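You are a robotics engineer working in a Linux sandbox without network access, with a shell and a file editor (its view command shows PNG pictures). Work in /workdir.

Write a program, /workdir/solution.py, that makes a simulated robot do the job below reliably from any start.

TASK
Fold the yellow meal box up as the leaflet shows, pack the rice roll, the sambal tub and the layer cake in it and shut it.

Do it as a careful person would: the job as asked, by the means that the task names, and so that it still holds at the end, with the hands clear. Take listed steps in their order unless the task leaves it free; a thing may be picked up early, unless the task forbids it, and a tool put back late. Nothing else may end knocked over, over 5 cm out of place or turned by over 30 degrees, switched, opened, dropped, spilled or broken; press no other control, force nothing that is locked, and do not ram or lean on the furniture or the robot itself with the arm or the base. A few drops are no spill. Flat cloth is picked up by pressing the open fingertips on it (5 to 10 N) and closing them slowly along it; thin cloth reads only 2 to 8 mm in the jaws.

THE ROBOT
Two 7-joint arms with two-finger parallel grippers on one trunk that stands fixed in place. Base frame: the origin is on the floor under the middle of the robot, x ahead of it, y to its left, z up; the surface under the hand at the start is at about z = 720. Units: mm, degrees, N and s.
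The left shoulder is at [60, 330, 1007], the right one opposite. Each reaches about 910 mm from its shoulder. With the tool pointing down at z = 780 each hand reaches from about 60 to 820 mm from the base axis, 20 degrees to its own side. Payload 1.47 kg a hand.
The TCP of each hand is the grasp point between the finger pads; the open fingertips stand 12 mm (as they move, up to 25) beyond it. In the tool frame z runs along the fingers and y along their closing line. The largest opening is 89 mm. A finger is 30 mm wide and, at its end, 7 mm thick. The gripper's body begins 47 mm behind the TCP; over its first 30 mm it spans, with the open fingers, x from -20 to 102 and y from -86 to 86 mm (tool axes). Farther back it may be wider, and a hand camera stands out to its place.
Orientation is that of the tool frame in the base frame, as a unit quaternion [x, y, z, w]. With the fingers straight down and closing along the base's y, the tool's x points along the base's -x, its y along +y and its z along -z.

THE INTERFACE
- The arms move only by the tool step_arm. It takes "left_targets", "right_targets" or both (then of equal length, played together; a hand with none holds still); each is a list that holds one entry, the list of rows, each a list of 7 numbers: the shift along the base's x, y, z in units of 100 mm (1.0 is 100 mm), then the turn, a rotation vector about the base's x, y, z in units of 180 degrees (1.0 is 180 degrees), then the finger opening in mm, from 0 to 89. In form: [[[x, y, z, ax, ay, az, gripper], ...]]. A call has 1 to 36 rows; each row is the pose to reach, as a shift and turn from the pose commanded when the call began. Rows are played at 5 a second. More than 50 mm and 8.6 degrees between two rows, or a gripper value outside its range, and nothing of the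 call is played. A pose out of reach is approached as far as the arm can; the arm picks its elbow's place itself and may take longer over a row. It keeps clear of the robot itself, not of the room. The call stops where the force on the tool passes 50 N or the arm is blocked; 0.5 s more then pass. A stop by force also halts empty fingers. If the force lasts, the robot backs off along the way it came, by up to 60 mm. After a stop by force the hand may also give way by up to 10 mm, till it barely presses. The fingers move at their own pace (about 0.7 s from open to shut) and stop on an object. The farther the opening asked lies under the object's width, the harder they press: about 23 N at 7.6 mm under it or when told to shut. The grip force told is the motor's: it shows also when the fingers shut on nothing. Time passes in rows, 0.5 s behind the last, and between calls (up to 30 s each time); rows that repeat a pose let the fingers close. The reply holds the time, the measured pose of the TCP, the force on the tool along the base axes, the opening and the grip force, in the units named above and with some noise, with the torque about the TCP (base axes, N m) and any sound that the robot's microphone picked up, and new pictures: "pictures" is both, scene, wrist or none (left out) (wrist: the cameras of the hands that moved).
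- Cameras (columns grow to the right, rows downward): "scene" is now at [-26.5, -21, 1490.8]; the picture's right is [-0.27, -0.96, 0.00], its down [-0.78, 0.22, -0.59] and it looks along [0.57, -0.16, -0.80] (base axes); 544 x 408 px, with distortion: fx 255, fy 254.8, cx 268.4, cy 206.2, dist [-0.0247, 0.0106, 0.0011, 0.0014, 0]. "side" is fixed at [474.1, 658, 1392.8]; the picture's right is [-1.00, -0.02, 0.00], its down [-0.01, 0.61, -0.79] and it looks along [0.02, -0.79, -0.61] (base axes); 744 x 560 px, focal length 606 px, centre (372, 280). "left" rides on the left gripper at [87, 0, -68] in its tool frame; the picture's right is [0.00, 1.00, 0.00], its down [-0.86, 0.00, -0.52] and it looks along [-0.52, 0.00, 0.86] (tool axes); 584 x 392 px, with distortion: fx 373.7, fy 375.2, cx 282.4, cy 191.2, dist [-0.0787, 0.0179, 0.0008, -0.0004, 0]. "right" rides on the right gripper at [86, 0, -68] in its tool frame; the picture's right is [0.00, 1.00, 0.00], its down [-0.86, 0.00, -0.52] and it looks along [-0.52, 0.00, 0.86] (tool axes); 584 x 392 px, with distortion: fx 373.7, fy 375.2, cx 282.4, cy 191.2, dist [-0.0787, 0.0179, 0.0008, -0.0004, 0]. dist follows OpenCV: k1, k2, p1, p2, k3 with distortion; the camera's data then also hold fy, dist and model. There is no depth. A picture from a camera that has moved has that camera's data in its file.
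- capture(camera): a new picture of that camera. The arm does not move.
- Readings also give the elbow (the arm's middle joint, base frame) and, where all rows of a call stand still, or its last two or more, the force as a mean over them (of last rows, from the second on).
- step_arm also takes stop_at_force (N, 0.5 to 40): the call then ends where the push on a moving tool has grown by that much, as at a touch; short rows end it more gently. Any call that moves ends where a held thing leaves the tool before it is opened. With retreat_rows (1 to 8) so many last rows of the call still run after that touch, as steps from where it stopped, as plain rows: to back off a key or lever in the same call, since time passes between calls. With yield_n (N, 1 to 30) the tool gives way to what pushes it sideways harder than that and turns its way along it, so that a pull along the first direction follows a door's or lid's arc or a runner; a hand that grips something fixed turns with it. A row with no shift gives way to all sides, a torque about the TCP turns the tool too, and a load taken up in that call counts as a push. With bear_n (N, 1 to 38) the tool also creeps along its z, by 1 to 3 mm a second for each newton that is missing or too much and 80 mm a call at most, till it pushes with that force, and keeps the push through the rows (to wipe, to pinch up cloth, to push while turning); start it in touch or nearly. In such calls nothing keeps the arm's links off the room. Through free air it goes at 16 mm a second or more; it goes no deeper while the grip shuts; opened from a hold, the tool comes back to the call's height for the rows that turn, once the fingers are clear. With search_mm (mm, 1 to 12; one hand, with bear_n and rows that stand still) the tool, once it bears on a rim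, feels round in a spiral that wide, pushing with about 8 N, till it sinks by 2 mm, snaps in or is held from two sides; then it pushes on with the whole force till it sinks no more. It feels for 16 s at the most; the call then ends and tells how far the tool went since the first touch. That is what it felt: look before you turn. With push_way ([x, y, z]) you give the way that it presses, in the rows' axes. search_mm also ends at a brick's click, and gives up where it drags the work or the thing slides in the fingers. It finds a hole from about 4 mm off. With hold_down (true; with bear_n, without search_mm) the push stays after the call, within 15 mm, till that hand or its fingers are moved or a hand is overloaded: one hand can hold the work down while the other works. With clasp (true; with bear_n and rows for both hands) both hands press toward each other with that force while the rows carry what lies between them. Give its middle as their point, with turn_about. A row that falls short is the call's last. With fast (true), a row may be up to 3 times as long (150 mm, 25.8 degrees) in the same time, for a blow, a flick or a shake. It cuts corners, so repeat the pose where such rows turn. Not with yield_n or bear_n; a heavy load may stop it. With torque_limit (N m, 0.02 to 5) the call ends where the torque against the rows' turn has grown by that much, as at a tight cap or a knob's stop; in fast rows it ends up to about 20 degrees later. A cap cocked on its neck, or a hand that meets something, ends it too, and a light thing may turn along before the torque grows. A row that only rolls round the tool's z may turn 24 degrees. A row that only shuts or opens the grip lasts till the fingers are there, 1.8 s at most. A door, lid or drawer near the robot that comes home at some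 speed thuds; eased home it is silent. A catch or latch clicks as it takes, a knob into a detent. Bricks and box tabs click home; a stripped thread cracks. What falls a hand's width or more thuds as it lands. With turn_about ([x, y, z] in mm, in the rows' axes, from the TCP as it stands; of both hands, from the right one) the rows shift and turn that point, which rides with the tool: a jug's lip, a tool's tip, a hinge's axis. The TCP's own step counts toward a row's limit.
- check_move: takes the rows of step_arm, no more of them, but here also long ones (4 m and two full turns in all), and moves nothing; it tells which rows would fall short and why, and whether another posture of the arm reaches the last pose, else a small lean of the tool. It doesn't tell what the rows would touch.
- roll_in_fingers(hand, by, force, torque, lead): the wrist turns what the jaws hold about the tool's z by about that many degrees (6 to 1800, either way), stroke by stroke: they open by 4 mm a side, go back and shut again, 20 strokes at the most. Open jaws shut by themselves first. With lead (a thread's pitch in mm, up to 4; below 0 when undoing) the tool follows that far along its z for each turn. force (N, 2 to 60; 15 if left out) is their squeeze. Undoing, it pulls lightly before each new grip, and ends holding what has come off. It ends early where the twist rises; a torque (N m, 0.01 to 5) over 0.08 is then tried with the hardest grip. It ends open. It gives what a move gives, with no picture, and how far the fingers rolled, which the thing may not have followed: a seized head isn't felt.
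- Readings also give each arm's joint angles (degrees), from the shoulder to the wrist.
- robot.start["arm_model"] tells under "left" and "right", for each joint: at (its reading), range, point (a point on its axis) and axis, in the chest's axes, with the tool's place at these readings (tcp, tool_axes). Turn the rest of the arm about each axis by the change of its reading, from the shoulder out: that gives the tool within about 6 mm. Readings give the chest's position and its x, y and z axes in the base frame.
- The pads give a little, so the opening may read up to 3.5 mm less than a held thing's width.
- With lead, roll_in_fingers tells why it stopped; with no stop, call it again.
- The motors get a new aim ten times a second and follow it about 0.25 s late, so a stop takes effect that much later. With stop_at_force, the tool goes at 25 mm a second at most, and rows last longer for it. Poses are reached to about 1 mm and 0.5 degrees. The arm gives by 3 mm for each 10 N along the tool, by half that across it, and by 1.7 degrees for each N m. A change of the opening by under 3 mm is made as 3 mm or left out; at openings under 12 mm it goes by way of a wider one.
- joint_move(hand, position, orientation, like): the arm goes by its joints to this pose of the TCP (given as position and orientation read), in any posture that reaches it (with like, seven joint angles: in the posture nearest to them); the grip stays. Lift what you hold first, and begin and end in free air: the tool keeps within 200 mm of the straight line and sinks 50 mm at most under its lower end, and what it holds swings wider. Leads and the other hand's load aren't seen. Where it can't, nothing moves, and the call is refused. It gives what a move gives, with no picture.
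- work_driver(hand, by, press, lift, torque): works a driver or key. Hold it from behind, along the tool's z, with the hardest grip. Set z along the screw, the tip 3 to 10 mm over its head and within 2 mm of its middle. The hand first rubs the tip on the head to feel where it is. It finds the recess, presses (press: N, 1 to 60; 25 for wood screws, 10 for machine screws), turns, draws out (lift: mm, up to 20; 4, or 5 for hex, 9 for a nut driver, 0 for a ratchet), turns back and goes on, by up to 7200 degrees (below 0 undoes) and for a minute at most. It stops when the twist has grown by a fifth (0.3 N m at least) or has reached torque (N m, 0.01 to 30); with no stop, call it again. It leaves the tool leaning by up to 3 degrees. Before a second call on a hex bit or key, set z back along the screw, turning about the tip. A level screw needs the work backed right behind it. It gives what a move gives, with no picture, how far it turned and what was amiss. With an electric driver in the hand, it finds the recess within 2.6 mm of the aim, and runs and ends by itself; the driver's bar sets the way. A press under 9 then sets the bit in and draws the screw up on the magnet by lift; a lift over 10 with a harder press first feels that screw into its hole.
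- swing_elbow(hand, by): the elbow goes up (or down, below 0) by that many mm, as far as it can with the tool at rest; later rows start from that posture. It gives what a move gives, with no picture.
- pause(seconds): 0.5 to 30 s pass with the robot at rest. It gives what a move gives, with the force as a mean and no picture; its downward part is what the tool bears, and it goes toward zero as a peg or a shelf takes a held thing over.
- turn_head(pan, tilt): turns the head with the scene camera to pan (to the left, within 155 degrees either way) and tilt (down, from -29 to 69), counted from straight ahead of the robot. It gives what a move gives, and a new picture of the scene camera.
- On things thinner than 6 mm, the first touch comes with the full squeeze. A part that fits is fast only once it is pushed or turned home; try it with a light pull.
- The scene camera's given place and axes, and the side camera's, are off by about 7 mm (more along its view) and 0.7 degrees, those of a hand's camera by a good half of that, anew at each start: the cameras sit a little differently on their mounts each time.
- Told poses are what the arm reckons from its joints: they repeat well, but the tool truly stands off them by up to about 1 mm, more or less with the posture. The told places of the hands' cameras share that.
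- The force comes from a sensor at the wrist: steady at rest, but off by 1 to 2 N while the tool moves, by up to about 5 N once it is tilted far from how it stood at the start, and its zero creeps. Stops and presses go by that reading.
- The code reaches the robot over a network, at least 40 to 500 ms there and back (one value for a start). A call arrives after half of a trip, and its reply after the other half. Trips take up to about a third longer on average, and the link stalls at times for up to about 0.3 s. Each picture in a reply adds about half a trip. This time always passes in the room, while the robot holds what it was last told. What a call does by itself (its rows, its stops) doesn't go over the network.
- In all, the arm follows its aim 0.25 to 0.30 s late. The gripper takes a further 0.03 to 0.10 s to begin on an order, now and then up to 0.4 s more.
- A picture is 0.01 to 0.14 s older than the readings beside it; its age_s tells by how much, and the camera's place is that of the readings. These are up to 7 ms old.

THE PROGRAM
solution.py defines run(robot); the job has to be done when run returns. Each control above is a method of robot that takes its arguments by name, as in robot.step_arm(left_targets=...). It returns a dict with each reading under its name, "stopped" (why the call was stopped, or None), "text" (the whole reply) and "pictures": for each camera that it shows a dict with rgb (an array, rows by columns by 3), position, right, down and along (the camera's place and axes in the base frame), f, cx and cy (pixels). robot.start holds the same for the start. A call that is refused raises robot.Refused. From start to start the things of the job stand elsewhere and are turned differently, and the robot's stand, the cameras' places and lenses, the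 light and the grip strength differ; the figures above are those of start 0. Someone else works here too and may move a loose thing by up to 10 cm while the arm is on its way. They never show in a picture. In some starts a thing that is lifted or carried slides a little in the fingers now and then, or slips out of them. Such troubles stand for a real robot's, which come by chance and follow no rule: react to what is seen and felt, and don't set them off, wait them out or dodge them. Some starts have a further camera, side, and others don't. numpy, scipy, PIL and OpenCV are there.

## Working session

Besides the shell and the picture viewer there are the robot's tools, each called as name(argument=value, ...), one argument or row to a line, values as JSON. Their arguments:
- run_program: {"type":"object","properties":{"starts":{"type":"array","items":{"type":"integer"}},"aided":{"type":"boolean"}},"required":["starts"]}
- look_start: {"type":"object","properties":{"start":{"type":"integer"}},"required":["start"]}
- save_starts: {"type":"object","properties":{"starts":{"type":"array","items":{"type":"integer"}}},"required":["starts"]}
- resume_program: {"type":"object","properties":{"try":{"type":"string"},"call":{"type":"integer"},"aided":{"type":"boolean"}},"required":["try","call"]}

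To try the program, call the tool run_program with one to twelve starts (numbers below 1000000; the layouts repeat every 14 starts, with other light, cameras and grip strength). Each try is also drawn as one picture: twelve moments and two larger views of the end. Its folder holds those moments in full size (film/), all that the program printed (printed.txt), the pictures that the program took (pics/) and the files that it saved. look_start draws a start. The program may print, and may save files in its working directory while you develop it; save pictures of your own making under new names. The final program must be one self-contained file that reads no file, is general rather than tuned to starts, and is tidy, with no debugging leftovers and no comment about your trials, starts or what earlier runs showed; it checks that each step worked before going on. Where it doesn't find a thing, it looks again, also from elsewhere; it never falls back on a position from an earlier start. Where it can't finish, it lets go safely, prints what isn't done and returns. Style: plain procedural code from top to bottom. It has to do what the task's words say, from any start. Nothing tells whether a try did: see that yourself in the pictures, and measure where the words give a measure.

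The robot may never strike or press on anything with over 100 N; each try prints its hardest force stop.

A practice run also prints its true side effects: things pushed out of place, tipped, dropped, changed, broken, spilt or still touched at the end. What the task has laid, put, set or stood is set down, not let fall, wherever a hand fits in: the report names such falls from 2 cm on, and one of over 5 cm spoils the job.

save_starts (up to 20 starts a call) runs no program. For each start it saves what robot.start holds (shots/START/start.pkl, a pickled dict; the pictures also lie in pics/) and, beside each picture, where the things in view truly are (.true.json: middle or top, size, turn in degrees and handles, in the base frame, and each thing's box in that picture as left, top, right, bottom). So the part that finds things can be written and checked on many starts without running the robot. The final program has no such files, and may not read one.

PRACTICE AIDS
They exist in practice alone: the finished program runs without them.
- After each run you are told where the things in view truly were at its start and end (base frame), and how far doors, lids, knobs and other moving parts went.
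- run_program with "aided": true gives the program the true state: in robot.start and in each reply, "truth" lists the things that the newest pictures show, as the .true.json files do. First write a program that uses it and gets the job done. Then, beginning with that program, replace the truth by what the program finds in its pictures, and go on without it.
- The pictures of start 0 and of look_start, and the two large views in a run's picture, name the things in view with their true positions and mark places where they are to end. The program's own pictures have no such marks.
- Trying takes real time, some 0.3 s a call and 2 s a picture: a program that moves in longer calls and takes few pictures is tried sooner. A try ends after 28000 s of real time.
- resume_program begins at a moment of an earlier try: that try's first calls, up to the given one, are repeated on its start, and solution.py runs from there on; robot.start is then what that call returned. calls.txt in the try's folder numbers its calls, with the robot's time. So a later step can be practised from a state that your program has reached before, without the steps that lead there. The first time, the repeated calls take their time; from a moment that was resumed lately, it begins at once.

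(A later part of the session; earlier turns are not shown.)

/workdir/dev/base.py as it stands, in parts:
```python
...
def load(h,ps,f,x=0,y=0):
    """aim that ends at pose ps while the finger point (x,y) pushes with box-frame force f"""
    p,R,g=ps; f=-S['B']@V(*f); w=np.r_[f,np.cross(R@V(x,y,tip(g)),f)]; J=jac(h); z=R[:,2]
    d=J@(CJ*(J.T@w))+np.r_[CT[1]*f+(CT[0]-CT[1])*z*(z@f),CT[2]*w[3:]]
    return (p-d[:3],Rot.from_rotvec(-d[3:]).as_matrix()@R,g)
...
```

resume_program(
  try="040_start3",
  call=139,
  aided=true,
)

```text
start 3: the program ran to its end; ended at 420 s after 37 calls; force stops 0; side effects: meal box lid is still touched; picture: runs/046_start3/film.png
truly, at the start (base frame, mm): yellow meal box middle [544.0, -16.0, 721.0], turned 5.0 degrees; rice roll middle [539.0, -304.0, 738.0], turned 25.0 degrees; yellow meal box inside top [544.0, -14.0, 723.0], turned 5.0 degrees; sambal tub middle [571.0, -372.0, 738.0], turned 25.0 degrees; layer cake middle [603.0, -440.0, 738.0], turned 25.0 degrees; yellow meal box left side middle [424.0, -26.0, 721.0], turned to -0.0 degrees (shut 90.0, open 0.0); yellow meal box back wall middle [535.0, 89.0, 721.0], turned to -0.0 degrees (shut 90.0, open 0.0); yellow meal box front wall middle [553.0, -122.0, 721.0], turned to -0.0 degrees (shut 90.0, open 0.0); yellow meal box left back ear middle [416.0, 76.0, 721.0], turned to 0.0 degrees (shut 90.0, open 0.0); yellow meal box left front ear middle [433.0, -129.0, 721.0], turned to -0.0 degrees (shut 90.0, open 0.0); yellow meal box wall top middle [556.0, -154.0, 721.0], turned to -0.0 degrees (shut 90.0, open 0.0); yellow meal box right side middle [665.0, -6.0, 721.0], turned to -0.0 degrees (shut 90.0, open 0.0); yellow meal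 box inner wall middle [559.0, -186.0, 721.0], turned to -0.0 degrees (shut 90.0, open 0.0); yellow meal box right back ear middle [656.0, 96.0, 721.0], turned to 0.0 degrees (shut 90.0, open 0.0); yellow meal box right front ear middle [673.0, -108.0, 721.0], turned to -0.0 degrees (shut 90.0, open 0.0); yellow meal box lid middle [527.0, 189.0, 721.0], turned to 0.0 degrees (shut 90.0, open 0.0)
truly, at the end (base frame, mm): yellow meal box middle [489.0, -79.0, 757.0], turned -16.0 degrees; rice roll middle [539.0, -304.0, 738.0], turned 25.0 degrees; yellow meal box inside top [490.0, -77.0, 757.0], turned -16.0 degrees; sambal tub middle [571.0, -372.0, 738.0], turned 25.0 degrees; layer cake middle [603.0, -440.0, 738.0], turned 25.0 degrees; yellow meal box lid middle [544.0, 115.0, 721.0], turned to 10.9 degrees (shut 90.0, open 0.0); yellow meal box right lid wing middle [650.0, 88.0, 722.0], turned to 0.2 degrees (shut 90.0, open 0.0); yellow meal box lid flap middle [570.0, 207.0, 722.0], turned to 1.3 degrees (shut 90.0, open 0.0); yellow meal box back wall middle [517.0, 18.0, 727.0], turned to 7.5 degrees (shut 90.0, open 0.0); yellow meal box left lid wing middle [440.0, 147.0, 722.0], turned to 0.0 degrees (shut 90.0, open 0.0); yellow meal box right back ear middle [569.0, -23.0, 761.0], turned to 94.8 degrees (shut 90.0, open 0.0); yellow meal box left back ear middle [451.0, 12.0, 761.0], turned to 92.3 degrees (shut 90.0, open 0.0); yellow meal box right side middle [579.0, -95.0, 784.0], turned to 91.3 degrees (shut 90.0, open 0.0); yellow meal box left side middle [404.0, -46.0, 784.0], turned to 90.5 degrees (shut 90.0, open 0.0); yellow meal box wall top middle [475.0, -129.0, 835.0], turned to 89.6 degrees (shut 90.0, open 0.0); yellow meal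 box front wall middle [472.0, -141.0, 808.0], turned to 89.5 degrees (shut 90.0, open 0.0)
truly, parts that move: yellow meal box left side turns from 90 (shut) to 0 (open) degrees: -0 at the start, -0 to 90.5 on the way, 90.5 at the end; yellow meal box back wall turns from 90 (shut) to 0 (open) degrees: -0 at the start, -0.1 to 65 on the way, 7.5 at the end; yellow meal box front wall turns from 90 (shut) to 0 (open) degrees: -0 at the start, -0 to 90.4 on the way, 89.5 at the end; yellow meal box left back ear turns from 90 (shut) to 0 (open) degrees: 0 at the start, 0 to 92.7 on the way, 92.3 at the end; yellow meal box left front ear turns from 90 (shut) to 0 (open) degrees: -0 at the start, -0 to -0 on the way, -0 at the end; yellow meal box wall top turns from 90 (shut) to 0 (open) degrees: -0 at the start, -0 to 90.9 on the way, 89.6 at the end; yellow meal box right side turns from 90 (shut) to 0 (open) degrees: -0 at the start, -0 to 91.3 on the way, 91.3 at the end; yellow meal box inner wall turns from 90 (shut) to 0 (open) degrees: -0 at the start, -0 to 99.8 on the way, 89.7 at the end
ut_open': [90.0, 0.0]}, 'right lid wing': {'name': 'yellow meal box right lid wing', 'centre': [650.0, 88.0, 722.0], 'handles': [[673.0, 96.0, 722.0]], 'moves': 'turns', 'axis': [-0.27, -0.96, 0.0], 'pivot': [628.0, 91.0, 721.0], 'now': 0.2, 'shut_open': [90.0, 0.0]}, 'lid flap': {'name': 'yellow meal box lid flap', 'centre': [570.0, 207.0, 722.0], 'handles': [[575.0, 224.0, 722.0]], 'moves': 'turns', 'axis': [0.96, -0.27, 0.0], 'pivot': [563.0, 183.0, 721.0], 'now': 1.3, 'shut_open': [90.0, 0.0]}, 'back wall': {'name': 'yellow meal box back wall', 'centre': [517.0, 18.0, 727.0], 'moves': 'turns', 'axis': [0.96, -0.27, 0.0], 'pivot': [509.0, -9.0, 732.0], 'now': 7.5, 'shut_open':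 [90.0, 0.0]}, 'right back ear': {'name': 'yellow meal box right back ear', 'centre': [569.0, -23.0, 761.0], 'handles': [[547.0, -20.0, 757.0]], 'moves': 'turns', 'axis': [0.06, 0.31, 0.95], 'pivot': [598.0, -28.0, 762.0], 'now': 94.8, 'shut_open': [90.0, 0.0]}, 'left lid wing': {'name': 'yellow meal box left lid wing', 'centre': [440.0, 147.0, 722.0], 'handles': [[425.0, 167.0, 722.0]], 'moves': 'turns', 'axis': [0.27, 0.96, 0.0], 'pivot': [460.0, 138.0, 721.0], 'now': 0.0, 'shut_open': [90.0, 0.0]}, 'left back ear': {'name': 'yellow meal box left back ear', 'centre': [451.0, 12.0, 761.0], 'handles': [[471.0, 2.0, 750.0]], 'moves': 'turns', 'axis': [-0.09, -0.3, -0.95], 'pivot': [423.0, 21.0, 762.0], 'now': 92.3, 'shut_open': [90.0, 0.0]}, 'right side': {'name': 'yellow meal box right side', 'centre': [579.0, -95.0, 784.0], 'moves': 'turns', 'axis': [-0.26, -0.91, 0.32], 'pivot': [577.0, -104.0, 757.0], 'now': 91.3, 'shut_open': [90.0, 0.0]}, 'left side': {'name': 'yellow meal box left side', 'centre': [404.0, -46.0, 784.0], 'moves': 'turns', 'axis': [0.26, 0.91, -0.32], 'pivot': [401.0, -54.0, 757.0], 'now': 90.5, 'shut_open': [90.0, 0.0]}, 'inner wall': {'name': 'yellow meal box inner wall', 'centre': [474.0, -134.0, 806.0], 'handles': [[472.0, -140.0, 787.0]], 'moves': 'turns', 'axis': [-0.96, 0.27, 0.0], 'pivot': [476.0, -126.0, 834.0], 'now': 89.7, 'shut_open': [90.0, 0.0]}, 'wall top': {'name': 'yellow meal box wall top', 'centre': [475.0, -129.0, 835.0], 'moves': 'turns', 'axis': [-0.96, 0.27, 0.0], 'pivot': [474.0, -132.0, 836.0], 'now': 89.6, 'shut_open': [90.0, 0.0]}, 'front wall': {'name': 'yellow meal box front wall', 'centre': [467.0, -159.0, 751.0], 'moves': 'turns', 'axis': [-0.96, 0.27, 0.0], 'pivot': [467.0, -159.0, 722.0], 'now': 89.5, 'shut_open': [90.0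, 0.0]}}
```

```bash
cd /workdir; cut -c1-170 runs/046_start3/printed.txt | head -24; C=520,0,790 W=380 python3 dev/m.py 46 3 .9 -3:
```

```text
9 up [-0.9, 296.6, 116.5] [0.5, 3.7, 1.3] Ls=90 Rs=91 Lbe=93 Rbe=95 F=90 T=90 I=90 B=12 Lid=20 Fl=4 box=[1, 0, 1],-15,0
10 rest [-0.4, 335.4, 2.0] [0.5, 0.2, 0.2] Ls=90 Rs=91 Lbe=93 Rbe=95 F=90 T=90 I=90 Lid=4 Fl=1 box=[1, 0, 1],-15,0
12 under [0.9, 324.2, 7.7] [0.1, 15.5, 2.1] Ls=90 Rs=91 Lbe=92 Rbe=95 F=90 T=90 I=90 Lid=4 Fl=2 box=[1, -3, 1],-16,0
13 15 [1.1, 309.2, 65.5] [1.8, 8.7, 3.3] Ls=90 Rs=91 Lbe=92 Rbe=95 F=90 T=90 I=90 Lid=20 Fl=10 box=[1, -3, 1],-16,0
14 30 [-0.2, 279.9, 119.8] [1.6, 3.3, 2.1] Ls=90 Rs=91 Lbe=92 Rbe=95 F=90 T=90 I=90 B=7 Lid=30 Fl=6 box=[1, -3, 1],-16,0
15 50 [-0.1, 224.6, 181.2] [-0.1, 1.2, 0.3] Ls=90 Rs=91 Lbe=92 Rbe=95 F=90 T=90 I=90 B=21 Lid=37 Fl=5 box=[1, -3, 1],-16,0
16 70 [0.2, 154.8, 221.2] [0.0, 1.0, 1.0] Ls=90 Rs=91 Lbe=92 Rbe=95 F=90 T=90 I=90 B=37 Lid=41 Fl=5 box=[1, -3, 1],-16,0
17 85 [-0.6, 95.0, 234.7] [-0.2, 1.1, 0.6] Ls=90 Rs=91 Lbe=92 Rbe=95 F=90 T=90 I=90 B=49 Lid=45 Fl=4 box=[1, -3, 1],-16,0
18 95 [-0.5, 54.9, 234.0] [0.1, 1.2, 1.2] Ls=90 Rs=91 Lbe=92 Rbe=95 F=90 T=90 I=90 B=58 Lid=47 Fl=4 box=[1, -3, 1],-16,0
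19 102 [-0.0, 27.1, 229.4] [-0.1, 0.8, 0.5] Ls=90 Rs=91 Lbe=92 Rbe=95 F=90 T=90 I=90 B=65 Lid=46 Fl=4 box=[1, -3, 1],-16,0
20 set [0.0, 27.4, 229.4] [0.1, 0.9, 0.6] Ls=90 Rs=91 Lbe=92 Rbe=95 F=90 T=90 I=90 B=65 Lid=46 Fl=4 box=[1, -3, 1],-16,0
22 rest [0.1, 340.4, 57.6] [0.1, 0.7, 0.8] Ls=90 Rs=91 Lbe=92 Rbe=95 F=90 T=90 I=90 B=6 Lid=21 Fl=1 box=[2, -3, 1],-16,0
25 free [-6.8, -12.6, 139.9] [0.1, -0.4, -0.3] Ls=90 Rs=91 Lbe=92 Rbe=95 F=90 T=90 I=90 B=6 Lid=21 Fl=1 box=[0, 0, 1],-16,0
27 40 [18.7, 191.4, 103.3] [0.6, -0.3, -0.1] Ls=90 Rs=91 Lbe=92 Rbe=95 F=90 T=90 I=90 B=6 Lid=21 Fl=1 box=[0, 0, 1],-16,0
28 30 [19.5, 205.7, 82.6] [0.2, 0.1, 0.0] Ls=90 Rs=91 Lbe=92 Rbe=95 F=90 T=90 I=90 B=6 Lid=21 Fl=1 box=[0, 0, 1],-16,0
29 20 [19.2, 216.6, 59.1] [0.1, -0.2, 0.0] Ls=90 Rs=91 Lbe=92 Rbe=95 F=90 T=90 I=90 B=6 Lid=21 Fl=1 box=[0, 0, 1],-16,0
30 10 [19.0, 223.5, 35.1] [0.2, -0.1, 0.2] Ls=90 Rs=91 Lbe=92 Rbe=95 F=90 T=90 I=90 B=6 Lid=18 Fl=1 box=[0, 1, 10],-16,6
31 3 [19.8, 224.3, 17.3] [-0.0, -0.2, 0.5] Ls=90 Rs=91 Lbe=92 Rbe=95 F=90 T=90 I=90 B=7 Lid=11 Fl=1 box=[-1, 2, 19],-16,10
34 held [18.7, 218.6, 4.7] [-1.9, -4.9, 30.9] Ls=90 Rs=91 Lbe=92 Rbe=95 F=90 T=90 I=90 B=8 Lid=11 Fl=1 box=[0, 0, 37],-16,18
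{'box': {'name': 'yellow meal box', 'centre': [489.0, -79.0, 757.0], 'size': [183.0, 153.0, 3.0], 'yaw': -16.0, 'tilt': 18, 'foot_top_z': [731.0, 782.0]}, 'rice roll': {'
runs/046_start3 3
```

View /workdir/pics/m.png

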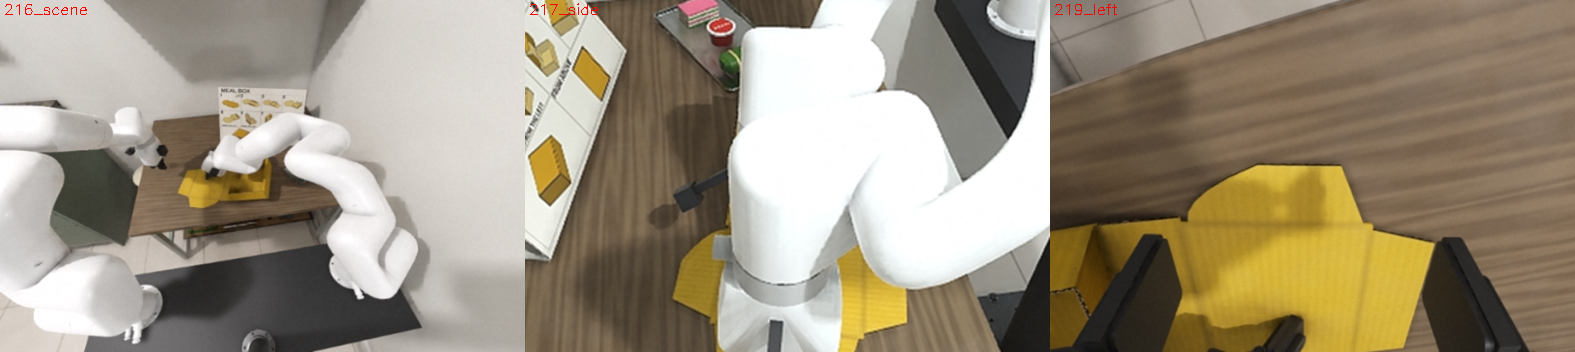

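```bash
cd /workdir; cat dev/fit.py | head -50; cat dev/lay.py; python3 - <<'EOF'
import json,glob
for s in range(14):
    T={}
    for f in glob.glob(f'shots/{s}/pics/*.true.json'):
        d=json.load(open(f)); d=d['things'] if isinstance(d,dict) else d
        for t in d: T[t['name']]=t
    print(s,[ (n[:6],T[n].get('centre'),T[n].get('yaw')) for n in ('yellow meal box','serving tray','rice roll','meal box leaflet') if n in T])
EOF
```

```text
import json,pickle,sys,glob,numpy as np
sys.path.insert(0,'dev'); from kin import *
from scipy.optimize import nnls
from scipy.spatial.transform import Rotation as Rot
M=pickle.load(open('shots/3/start.pkl','rb'))['arm_model']
D=[d for f in sys.argv[1:] for d in json.load(open(f))]
A=[];b=[];rows=[]
for d in D:
    p,T,J,_=fk(M[d['h']],d['q']); w=np.r_[d['f'],np.array(d['t'])*1000]
    dx=np.array(d['p'])-d['cmd']; dr=Rot.from_matrix(np.array(d['R'])@np.array(d['Rc']).T).as_rotvec()
    tau=J.T@w; z=T[:,2]; f=w[:3]
    cols=[J[:,i]*tau[i]*1e-6 for i in range(7)]+[np.r_[z*(z@f),0,0,0],np.r_[f-z*(z@f),0,0,0],np.r_[0,0,0,w[3:]*1e-6]]
    Wt=np.array([1,1,1,100,100,100])
    A.append(np.array(cols).T*Wt[:,None]); b.append(np.r_[dx,dr]*Wt); rows.append((d,p))
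x,_=nnls(np.vstack(A),np.concatenate(b)); print(x.round(3))
for a,bb,(d,p) in zip(A,b,rows): print(d['h'][0],np.round(d['p']),np.round(p-d['p'],1),d['f'],bb.round(1),(bb-a@x).round(1))
import json,glob,numpy as np,cv2,sys
sys.path.insert(0,'dev'); from cam import *
ims=[]
for s in range(14):
    T={}
    for f in glob.glob(f'shots/{s}/pics/*.true.json'):
        for t in json.load(open(f))['things']: T[t['name']]=t
    print(s,[(k[:12],[int(x) for x in T[k]['centre'][:2]],T[k].get('yaw')) for k in T if k in('yellow meal box','serving tray','rice roll','layer cake','meal box leaflet')],[k for k in T if 'meal box' not in k and k not in('serving tray','rice roll','layer cake','sambal tub')], 'side' if glob.glob(f'shots/{s}/pics/*side.png') else '')
    p=load(f'shots/{s}/pics/000_scene.png')
    xs,ys=np.meshgrid(np.arange(1100,150,-3),np.arange(550,-800,-3),indexing='ij')
    uv=proj(p,np.c_[xs.ravel(),ys.ravel(),np.full(xs.size,721)]).reshape(*xs.shape,2).astype('f4')
    im=cv2.remap(p['rgb'][...,::-1],uv[...,0],uv[...,1],1)
    for x in (300,500,700): cv2.line(im,(0,(1100-x)//3),(450,(1100-x)//3),(255,255,0),1)
    for y in (300,0,-300): cv2.line(im,((550-y)//3,0),((550-y)//3,320),(255,255,0),1)
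    cv2.putText(im,str(s),(5,20),0,.7,(0,0,255),2); ims.append(im)
ims+=[ims[0]*0]*2
cv2.imwrite('pics/lay.png',np.vstack([np.hstack(ims[i:i+4]) for i in range(0,16,4)]))
0 [('yellow', [520.0, -91.0, 721.0], -9.0), ('servin', [532.0, -424.0, 725.0], 74.0), ('rice r', [460.0, -404.0, 738.0], 74.0)]
1 [('yellow', [575.0, 7.0, 721.0], -26.0), ('servin', [438.0, -343.0, 725.0], 179.0), ('rice r', [437.0, -418.0, 738.0], 179.0)]
2 [('yellow', [517.0, -142.0, 721.0], -12.0), ('servin', [533.0, -439.0, 725.0], 91.0), ('rice r', [458.0, -441.0, 738.0], 91.0)]
3 [('yellow', [544.0, -16.0, 721.0], 5.0), ('rice r', [539.0, -304.0, 738.0], 25.0)]
4 [('yellow', [480.0, -26.0, 721.0], -78.0), ('rice r', [630.0, -341.0, 738.0], -54.0)]
5 [('yellow', [601.0, 39.0, 721.0], -6.0), ('servin', [603.0, -317.0, 725.0], -116.0), ('rice r', [670.0, -350.0, 738.0], -116.0)]
6 [('yellow', [622.0, -18.0, 721.0], -11.0), ('servin', [544.0, -361.0, 725.0], 139.0), ('rice r', [495.0, -417.0, 738.0], 139.0)]
7 [('yellow', [483.0, -101.0, 721.0], 15.0), ('servin', [495.0, -487.0, 725.0], 146.0), ('rice r', [452.0, -549.0, 738.0], 146.0)]
8 [('yellow', [483.0, -181.0, 721.0], 38.0), ('servin', [485.0, -513.0, 725.0], 99.0), ('rice r', [411.0, -526.0, 738.0], 99.0)]
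9 [('yellow', [620.0, 27.0, 721.0], -22.0), ('servin', [653.0, -366.0, 725.0], -7.0), ('rice r', [662.0, -292.0, 738.0], -7.0)]
10 [('yellow', [584.0, -13.0, 721.0], -7.0), ('servin', [650.0, -347.0, 725.0], 3.0), ('rice r', [645.0, -272.0, 738.0], 3.0)]
11 [('yellow', [642.0, -92.0, 721.0], 33.0), ('servin', [594.0, -395.0, 725.0], -80.0), ('rice r', [668.0, -381.0, 738.0], -80.0)]
12 [('yellow', [522.0, -188.0, 721.0], 8.0), ('rice r', [475.0, -584.0, 738.0], 100.0)]
13 [('yellow', [466.0, -213.0, 721.0], 12.0), ('rice r', [574.0, -623.0, 738.0], -95.0)]
```

View /workdir/pics/lay.png

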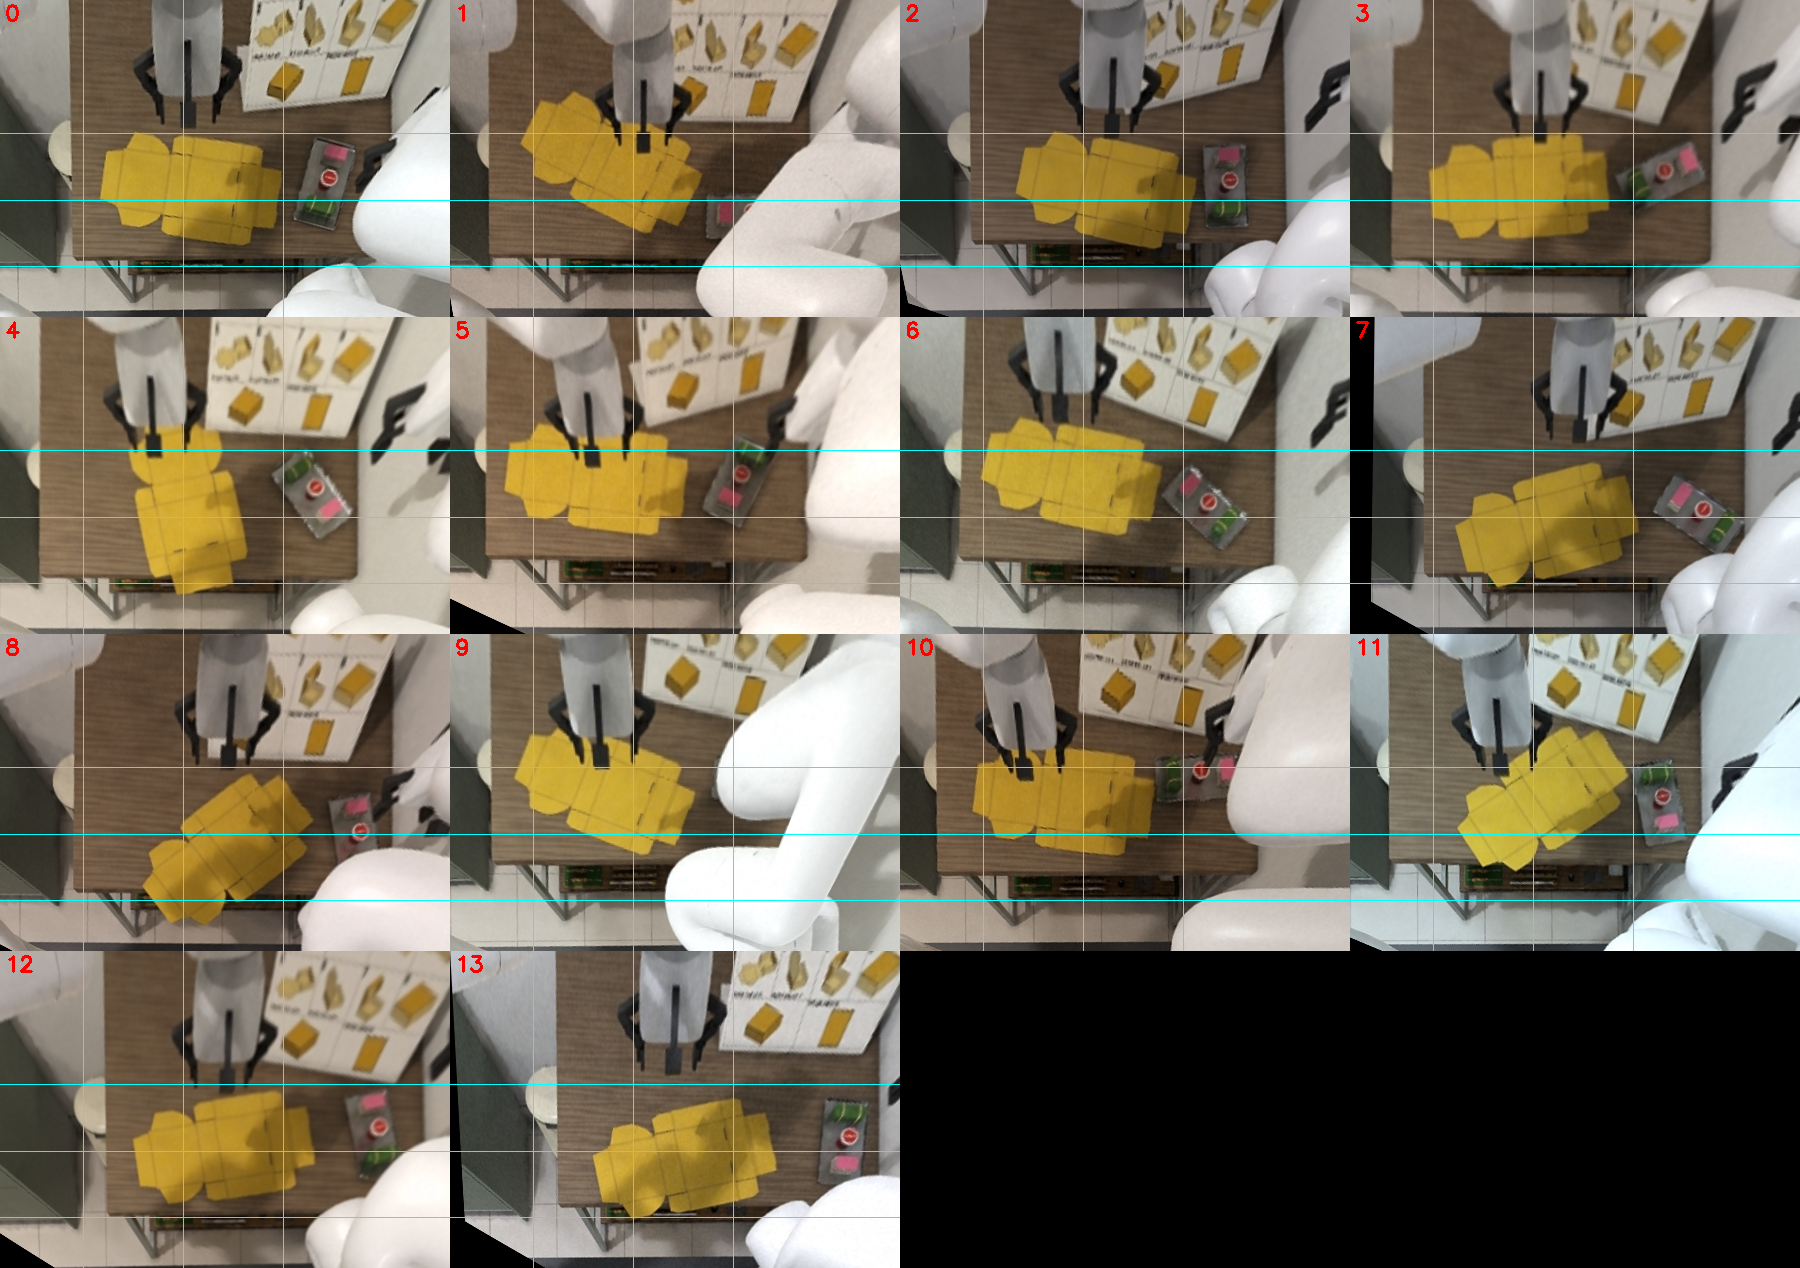

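View /workdir/pics/blank.png

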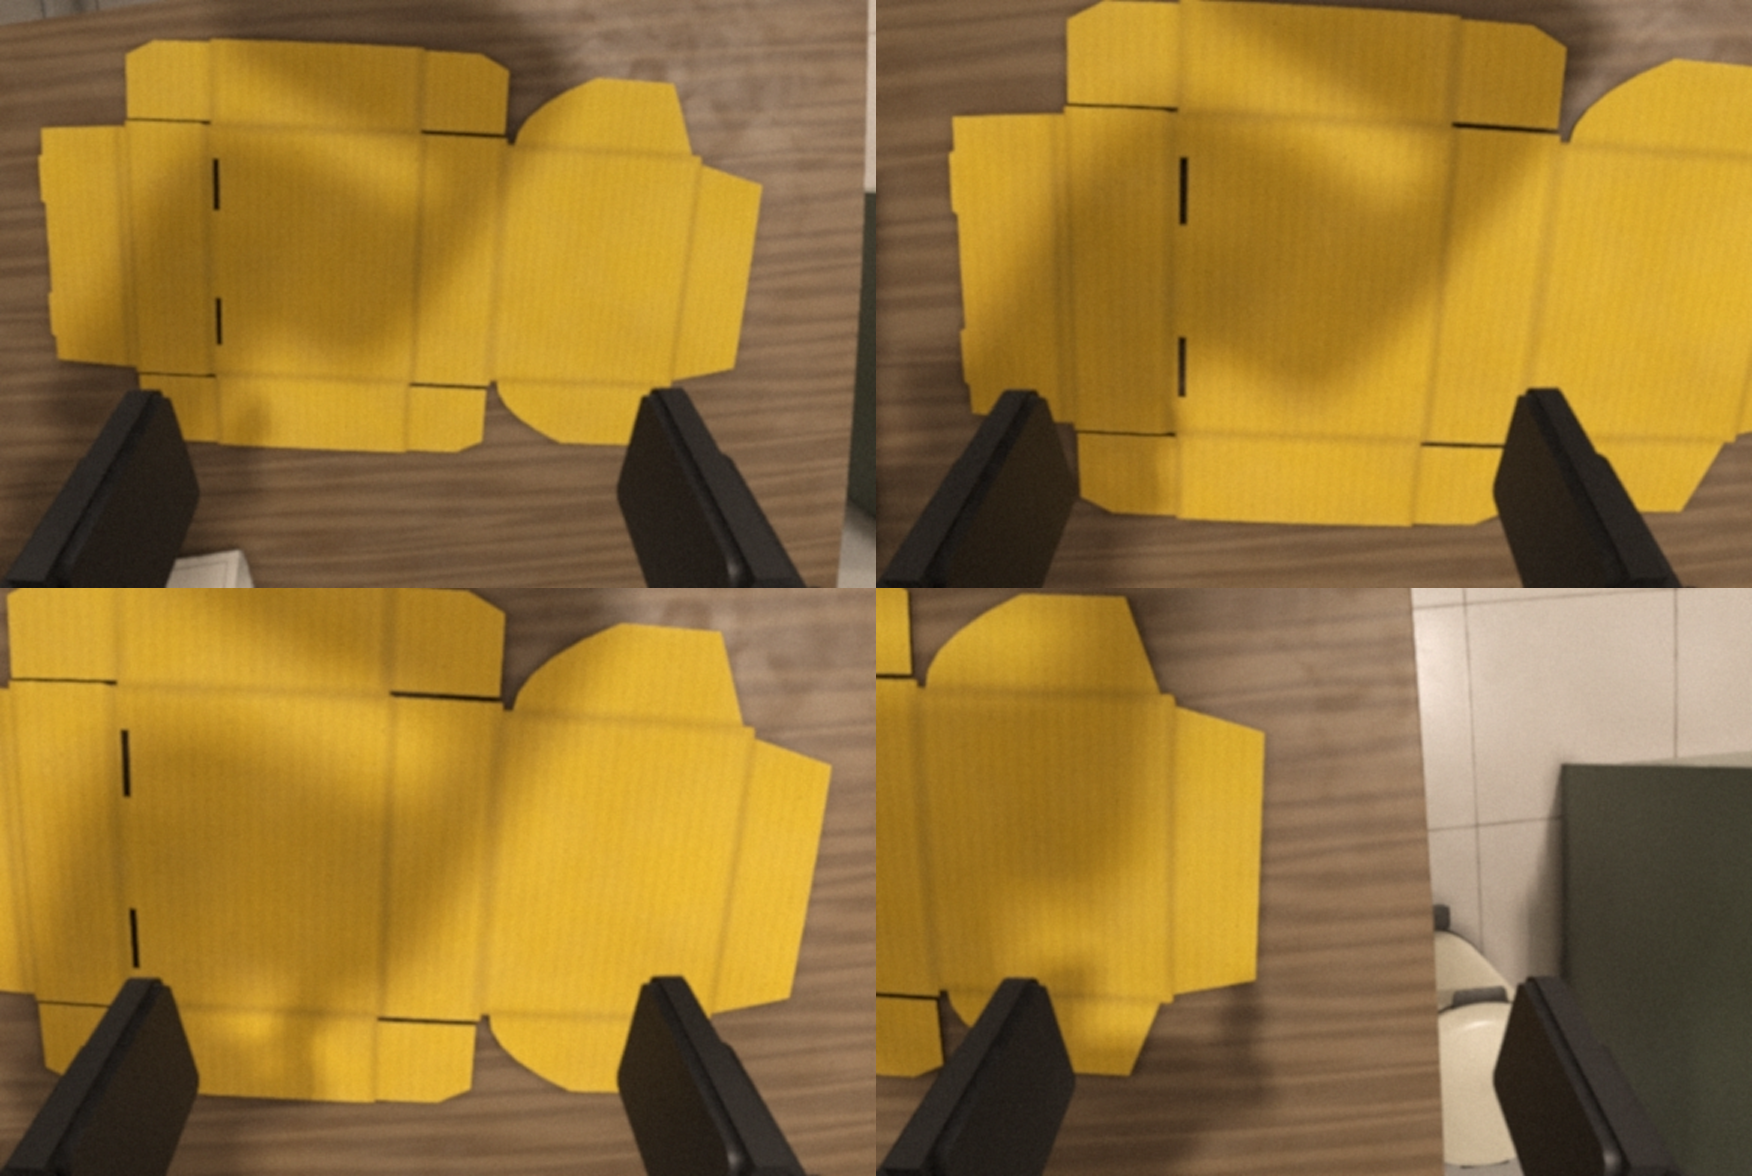

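```bash
cd /workdir; for r in 033 034 035 036 037 038; do echo "== $r $(wc -l < runs/${r}_start3/calls.txt)"; sed -n '/^def run/,$p' runs/${r}_start3/solution.py | tail -n +2 | cut -c1-200 | tail -14; done; cut -c1-150 runs/038_start3/printed.txt; cut -c1-150 runs/039_start3/printed.txt
```

```text
== 033 101
    hold('left',(-50,0),0,28)
    crack('right',(91.5,0),(1,0),58.5); over('right',(91.5,0),(1,0),58.5)
    travel(right=pose((120,-130,100),Z(90),0),left=pose((0,100,100),Z(270),0)); boxframe()
    hold('left',(0,100),270,15)
    ear('right',1,-1,90)
    ear('right',-1,-1,90)
    travel(right=pose((0,-105,100),Z(90),0),left=pose((0,130,100),Z(270),0)); boxframe()
    hold('right',(0,-105),90,15)
    ear('left',1,1,270); ear('left',-1,1,270)
    travel(right=pose((0,-130,100),Z(90),0),left=pose((-100,130,100),Z(270),0))
    look()
    hold('left',(0,55),270,22)
    crack('right',(0,-76.5),(0,-1),120,N=8,A=35,M=2.3,T=2)
    front('right')
== 034 107
    init(robot); h='right'; S['c']=V(524,29,720); S['B']=rot('z',-13.8); CMD['right'][2]=54; CMD['left'][2]=0
    def P(Y,z,t,g,back=0): return pose((0,Y,z),rot('x',t)@Z(180),g,y=-g/2-back)
    def st(a): lg((a,S['r'][h+'_grip_width'],S['r'][h+'_grip_force']),h,0,-S['r'][h+'_grip_width']/2)
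    go(h,*[P(-27,62,15,54)]*3); st(90)
    go('left',pose((0,55,100),Z(270),0),pose((0,150,120),Z(270),0)); st(90)
    for a,g,z,t in ((105,51,51,10),(120,47,40,5),(140,39,27,0),(150,32,20,0),(160,26,15,0),(165,22,14,0),(170,18,15,0),(175,15,16,0),(180,12,16,0)):
        go(h,*[P(-78.5+g,z,t,g)]*3,mm=6); st(a)
    for z in (14,12,10,8):
        go(h,*[P(-78.5+g,z,t,g)]*3,mm=6); st(z)
    print(S['r']['text'])
== 035 111
    init(robot); h='right'; S['c']=V(524,29,720); S['B']=rot('z',-13.8); CMD['right'][2]=54; CMD['left'][2]=0
    def P(Y,z,t,g,gc=None): 
        p=pose((0,Y,z),rot('x',t)@Z(180),g,y=-g/2); return (p[0],p[1],g if gc is None else gc)
    def st(a): lg((a,S['r'][h+'_grip_width'],S['r'][h+'_grip_force']),h,0,-S['r'][h+'_grip_width']/2)
    go(h,*[P(-29,62,18,54)]*3); st(90)
    go('left',*[load('left',pose((0,55,3),rot('x',-6)@Z(270),0),(0,0,-20))]*2); st(90)
    for a,g,z,t in ((105,53,51,18),(120,49,40,16),(140,40,27,12),(150,32,20,6),(160,26,16,0)):
        go(h,*[P(-78.5+g*np.cos(np.radians(t)),z,t,g)]*3,mm=6); st(a)
    for g,z,t in ((22,17,0),(20,18,3),(17,19,6),(14,20,9),(12,21,12),(10,21,12),(10,19,6),(10,17,0),(10,14,0),(10,12,0)):
        go(h,*[P(-78.5+g,z,t,g,12)]*3,mm=6); st((g,z,t))
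    print(S['r']['text'])
    go(h,*[P(-53,20,0,40)]*3,P(-53,100,0,40),mm=20); pause(2); st('free')
== 036 112
    init(robot); h='right'; S['c']=V(524,27,720); S['B']=rot('z',-13.8); CMD['right'][2]=26; CMD['left'][2]=0
    def P(Y,z,t,g,gc=None): 
        p=pose((0,Y,z),rot('x',t)@Z(180),g,y=-g/2); return (p[0],p[1],g if gc is None else gc)
    def st(a): lg((a,S['r'][h+'_grip_width'],S['r'][h+'_grip_force']),h,0,-S['r'][h+'_grip_width']/2)
    go('left',*[load('left',pose((0,57,3),rot('x',-6)@Z(270),0),(0,0,-20))]*2); st(90)
    for g,z,t in ((23,16,0),(20,17,3),(18,18,6),(15,19,9),(12,20,12),(10,20,15),(10,19,8),(10,17,0),(10,14,0),(10,12,0)):
        go(h,*[P(-78.5+g,z,t,g,0)]*3,mm=6); st((g,z,t))
    print(S['r']['text'][:400])
    go(h,*[P(-53,20,0,40)]*3,P(-53,100,0,40),mm=20); pause(2); st('free')
== 037 128
    init(robot); h='right'; S['c']=V(523,27,720); S['B']=rot('z',-14.6); CMD['right'][2]=40; CMD['left'][2]=0
    def P(Y,z,g=0): return pose((0,Y,z),Z(90),g)
    rel('left',(0,0,100)); rel('left',(20,80,0))
    travel(right=P(-73,72))
    for n in (4,8,12,16,20,25,30,35):
        go(h,*[load(h,P(-73,62),(0,0,-n))]*4); lg(n,h,0,0)
    print(S['r']['text'][:100],S['r']['text'][-300:])
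    go(h,P(-73,100)); lg('free',h,0,0); pause(5); lg('free',h,0,0)
    go('left',pose((0,90,90),rot('x',-30)@Z(270),80)); cap('left')
== 038 110
    init(robot); h='right'; S['c']=V(523,27,720); S['B']=rot('z',-14.6); CMD['right'][2]=0; CMD['left'][2]=0
    def P(Y,z,t,g,gc=None): 
        p=pose((0,Y,z),rot('x',t)@Z(180),g,y=-g/2); return (p[0],p[1],g if gc is None else gc)
    def st(a): lg((a,S['r'][h+'_grip_width'],S['r'][h+'_grip_force']),h,0,-S['r'][h+'_grip_width']/2)
    go('left',*[load('left',pose((0,57,3),rot('x',-6)@Z(270),0),(0,0,-20))]*2); st(90)
    for g,z,t in ((11,17,-2),(11,17,-4),(12,17,-6),(13,17,-8),(11,16,-2),(10,14,0)):
        go(h,*[P(-68.5,z,t,g,0)]*3,mm=6); st((g,z,t))
    go(h,*[P(-53,20,0,40)]*3,P(-53,100,0,40),mm=20); pause(2); st('free')
1 (90, 10.8, 12.3) [1.2, -67.1, 18.0] [1.4, 1.4, 4.4] Ls=90 Rs=91 Lbe=93 Rbe=1 F=90 T=69 I=109 box=[0, -1, 1],-15,0
Traceback (most recent call last):
  File "solution.py", line 220, in run
    go(h,*[P(-68.5,z,t,g,0)]*3,mm=6); st((g,z,t))
    ~~^^^^^^^^^^^^^^^^^^^^^^^^^^^^^^
  File "solution.py", line 57, in go
    def go(h,*way,mm=40,deg=8,**kw): return play({h:dense(h,way,mm,deg)},**kw)
                                            ~~~~^^^^^^^^^^^^^^^^^^^^^^^^^^^^^^
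  File "solution.py", line 53, in play
    if short or (r['stopped'] and 'stop_at_force' not in kw): raise RuntimeError(('!!',r['stopped'],[l for l in r['text'].split('\n') if 'reach' in l]
                                                              ^^^^^^^^^^^^^^^^^^^^^^^^^^^^^^^^^^^^^^^^^^^^^^^^^^^^^^^^^^^^^^^^^^^^^^^^^^^^^^^^^^^^^^^^
RuntimeError: ('!!', 'stopped in row 3 (left hand): the force on the tool passed its limit at 50 N (the readings are from after the stop); the command
1 ((11, 17, -2), 9.6, 19.8) [1.1, -68.3, 17.6] [2.3, 3.8, 3.2] Ls=90 Rs=91 Lbe=93 Rbe=1 F=90 T=72 I=109 box=[0, -1, 1],-15,0
2 ((11, 17, -4), 10.8, 20.1) [1.0, -68.1, 17.3] [2.5, 1.3, 3.7] Ls=90 Rs=91 Lbe=93 Rbe=1 F=90 T=75 I=105 box=[0, -1, 2],-15,0
3 ((12, 17, -6), 12.0, 19.3) [1.0, -67.8, 17.8] [1.6, 1.9, 3.6] Ls=90 Rs=91 Lbe=93 Rbe=1 F=90 T=78 I=103 box=[0, -1, 2],-15,0
4 ((13, 17, -8), 13.3, 19.4) [0.7, -67.8, 17.5] [1.0, 0.6, 4.0] Ls=90 Rs=91 Lbe=93 Rbe=1 F=90 T=79 I=101 box=[0, -1, 2],-15,0
5 ((11, 16, -2), 10.0, 17.8) [0.8, -67.9, 16.3] [2.6, 2.8, 4.1] Ls=90 Rs=91 Lbe=93 Rbe=1 F=90 T=79 I=101 box=[0, -1, 1],-15,0 heard: click, click
6 ((10, 14, 0), 9.6, 17.4) [0.9, -68.4, 16.6] [1.4, 2.5, 7.5] Ls=90 Rs=91 Lbe=93 Rbe=1 F=90 T=80 I=101 box=[0, -1, 1],-15,0
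8 ('free', 39.6, 0.1) [0.0, -55.5, 97.6] [0.1, -0.3, -0.1] Ls=90 Rs=91 Lbe=93 Rbe=1 F=90 T=79 I=100 box=[0, 0, 1],-15,0
```

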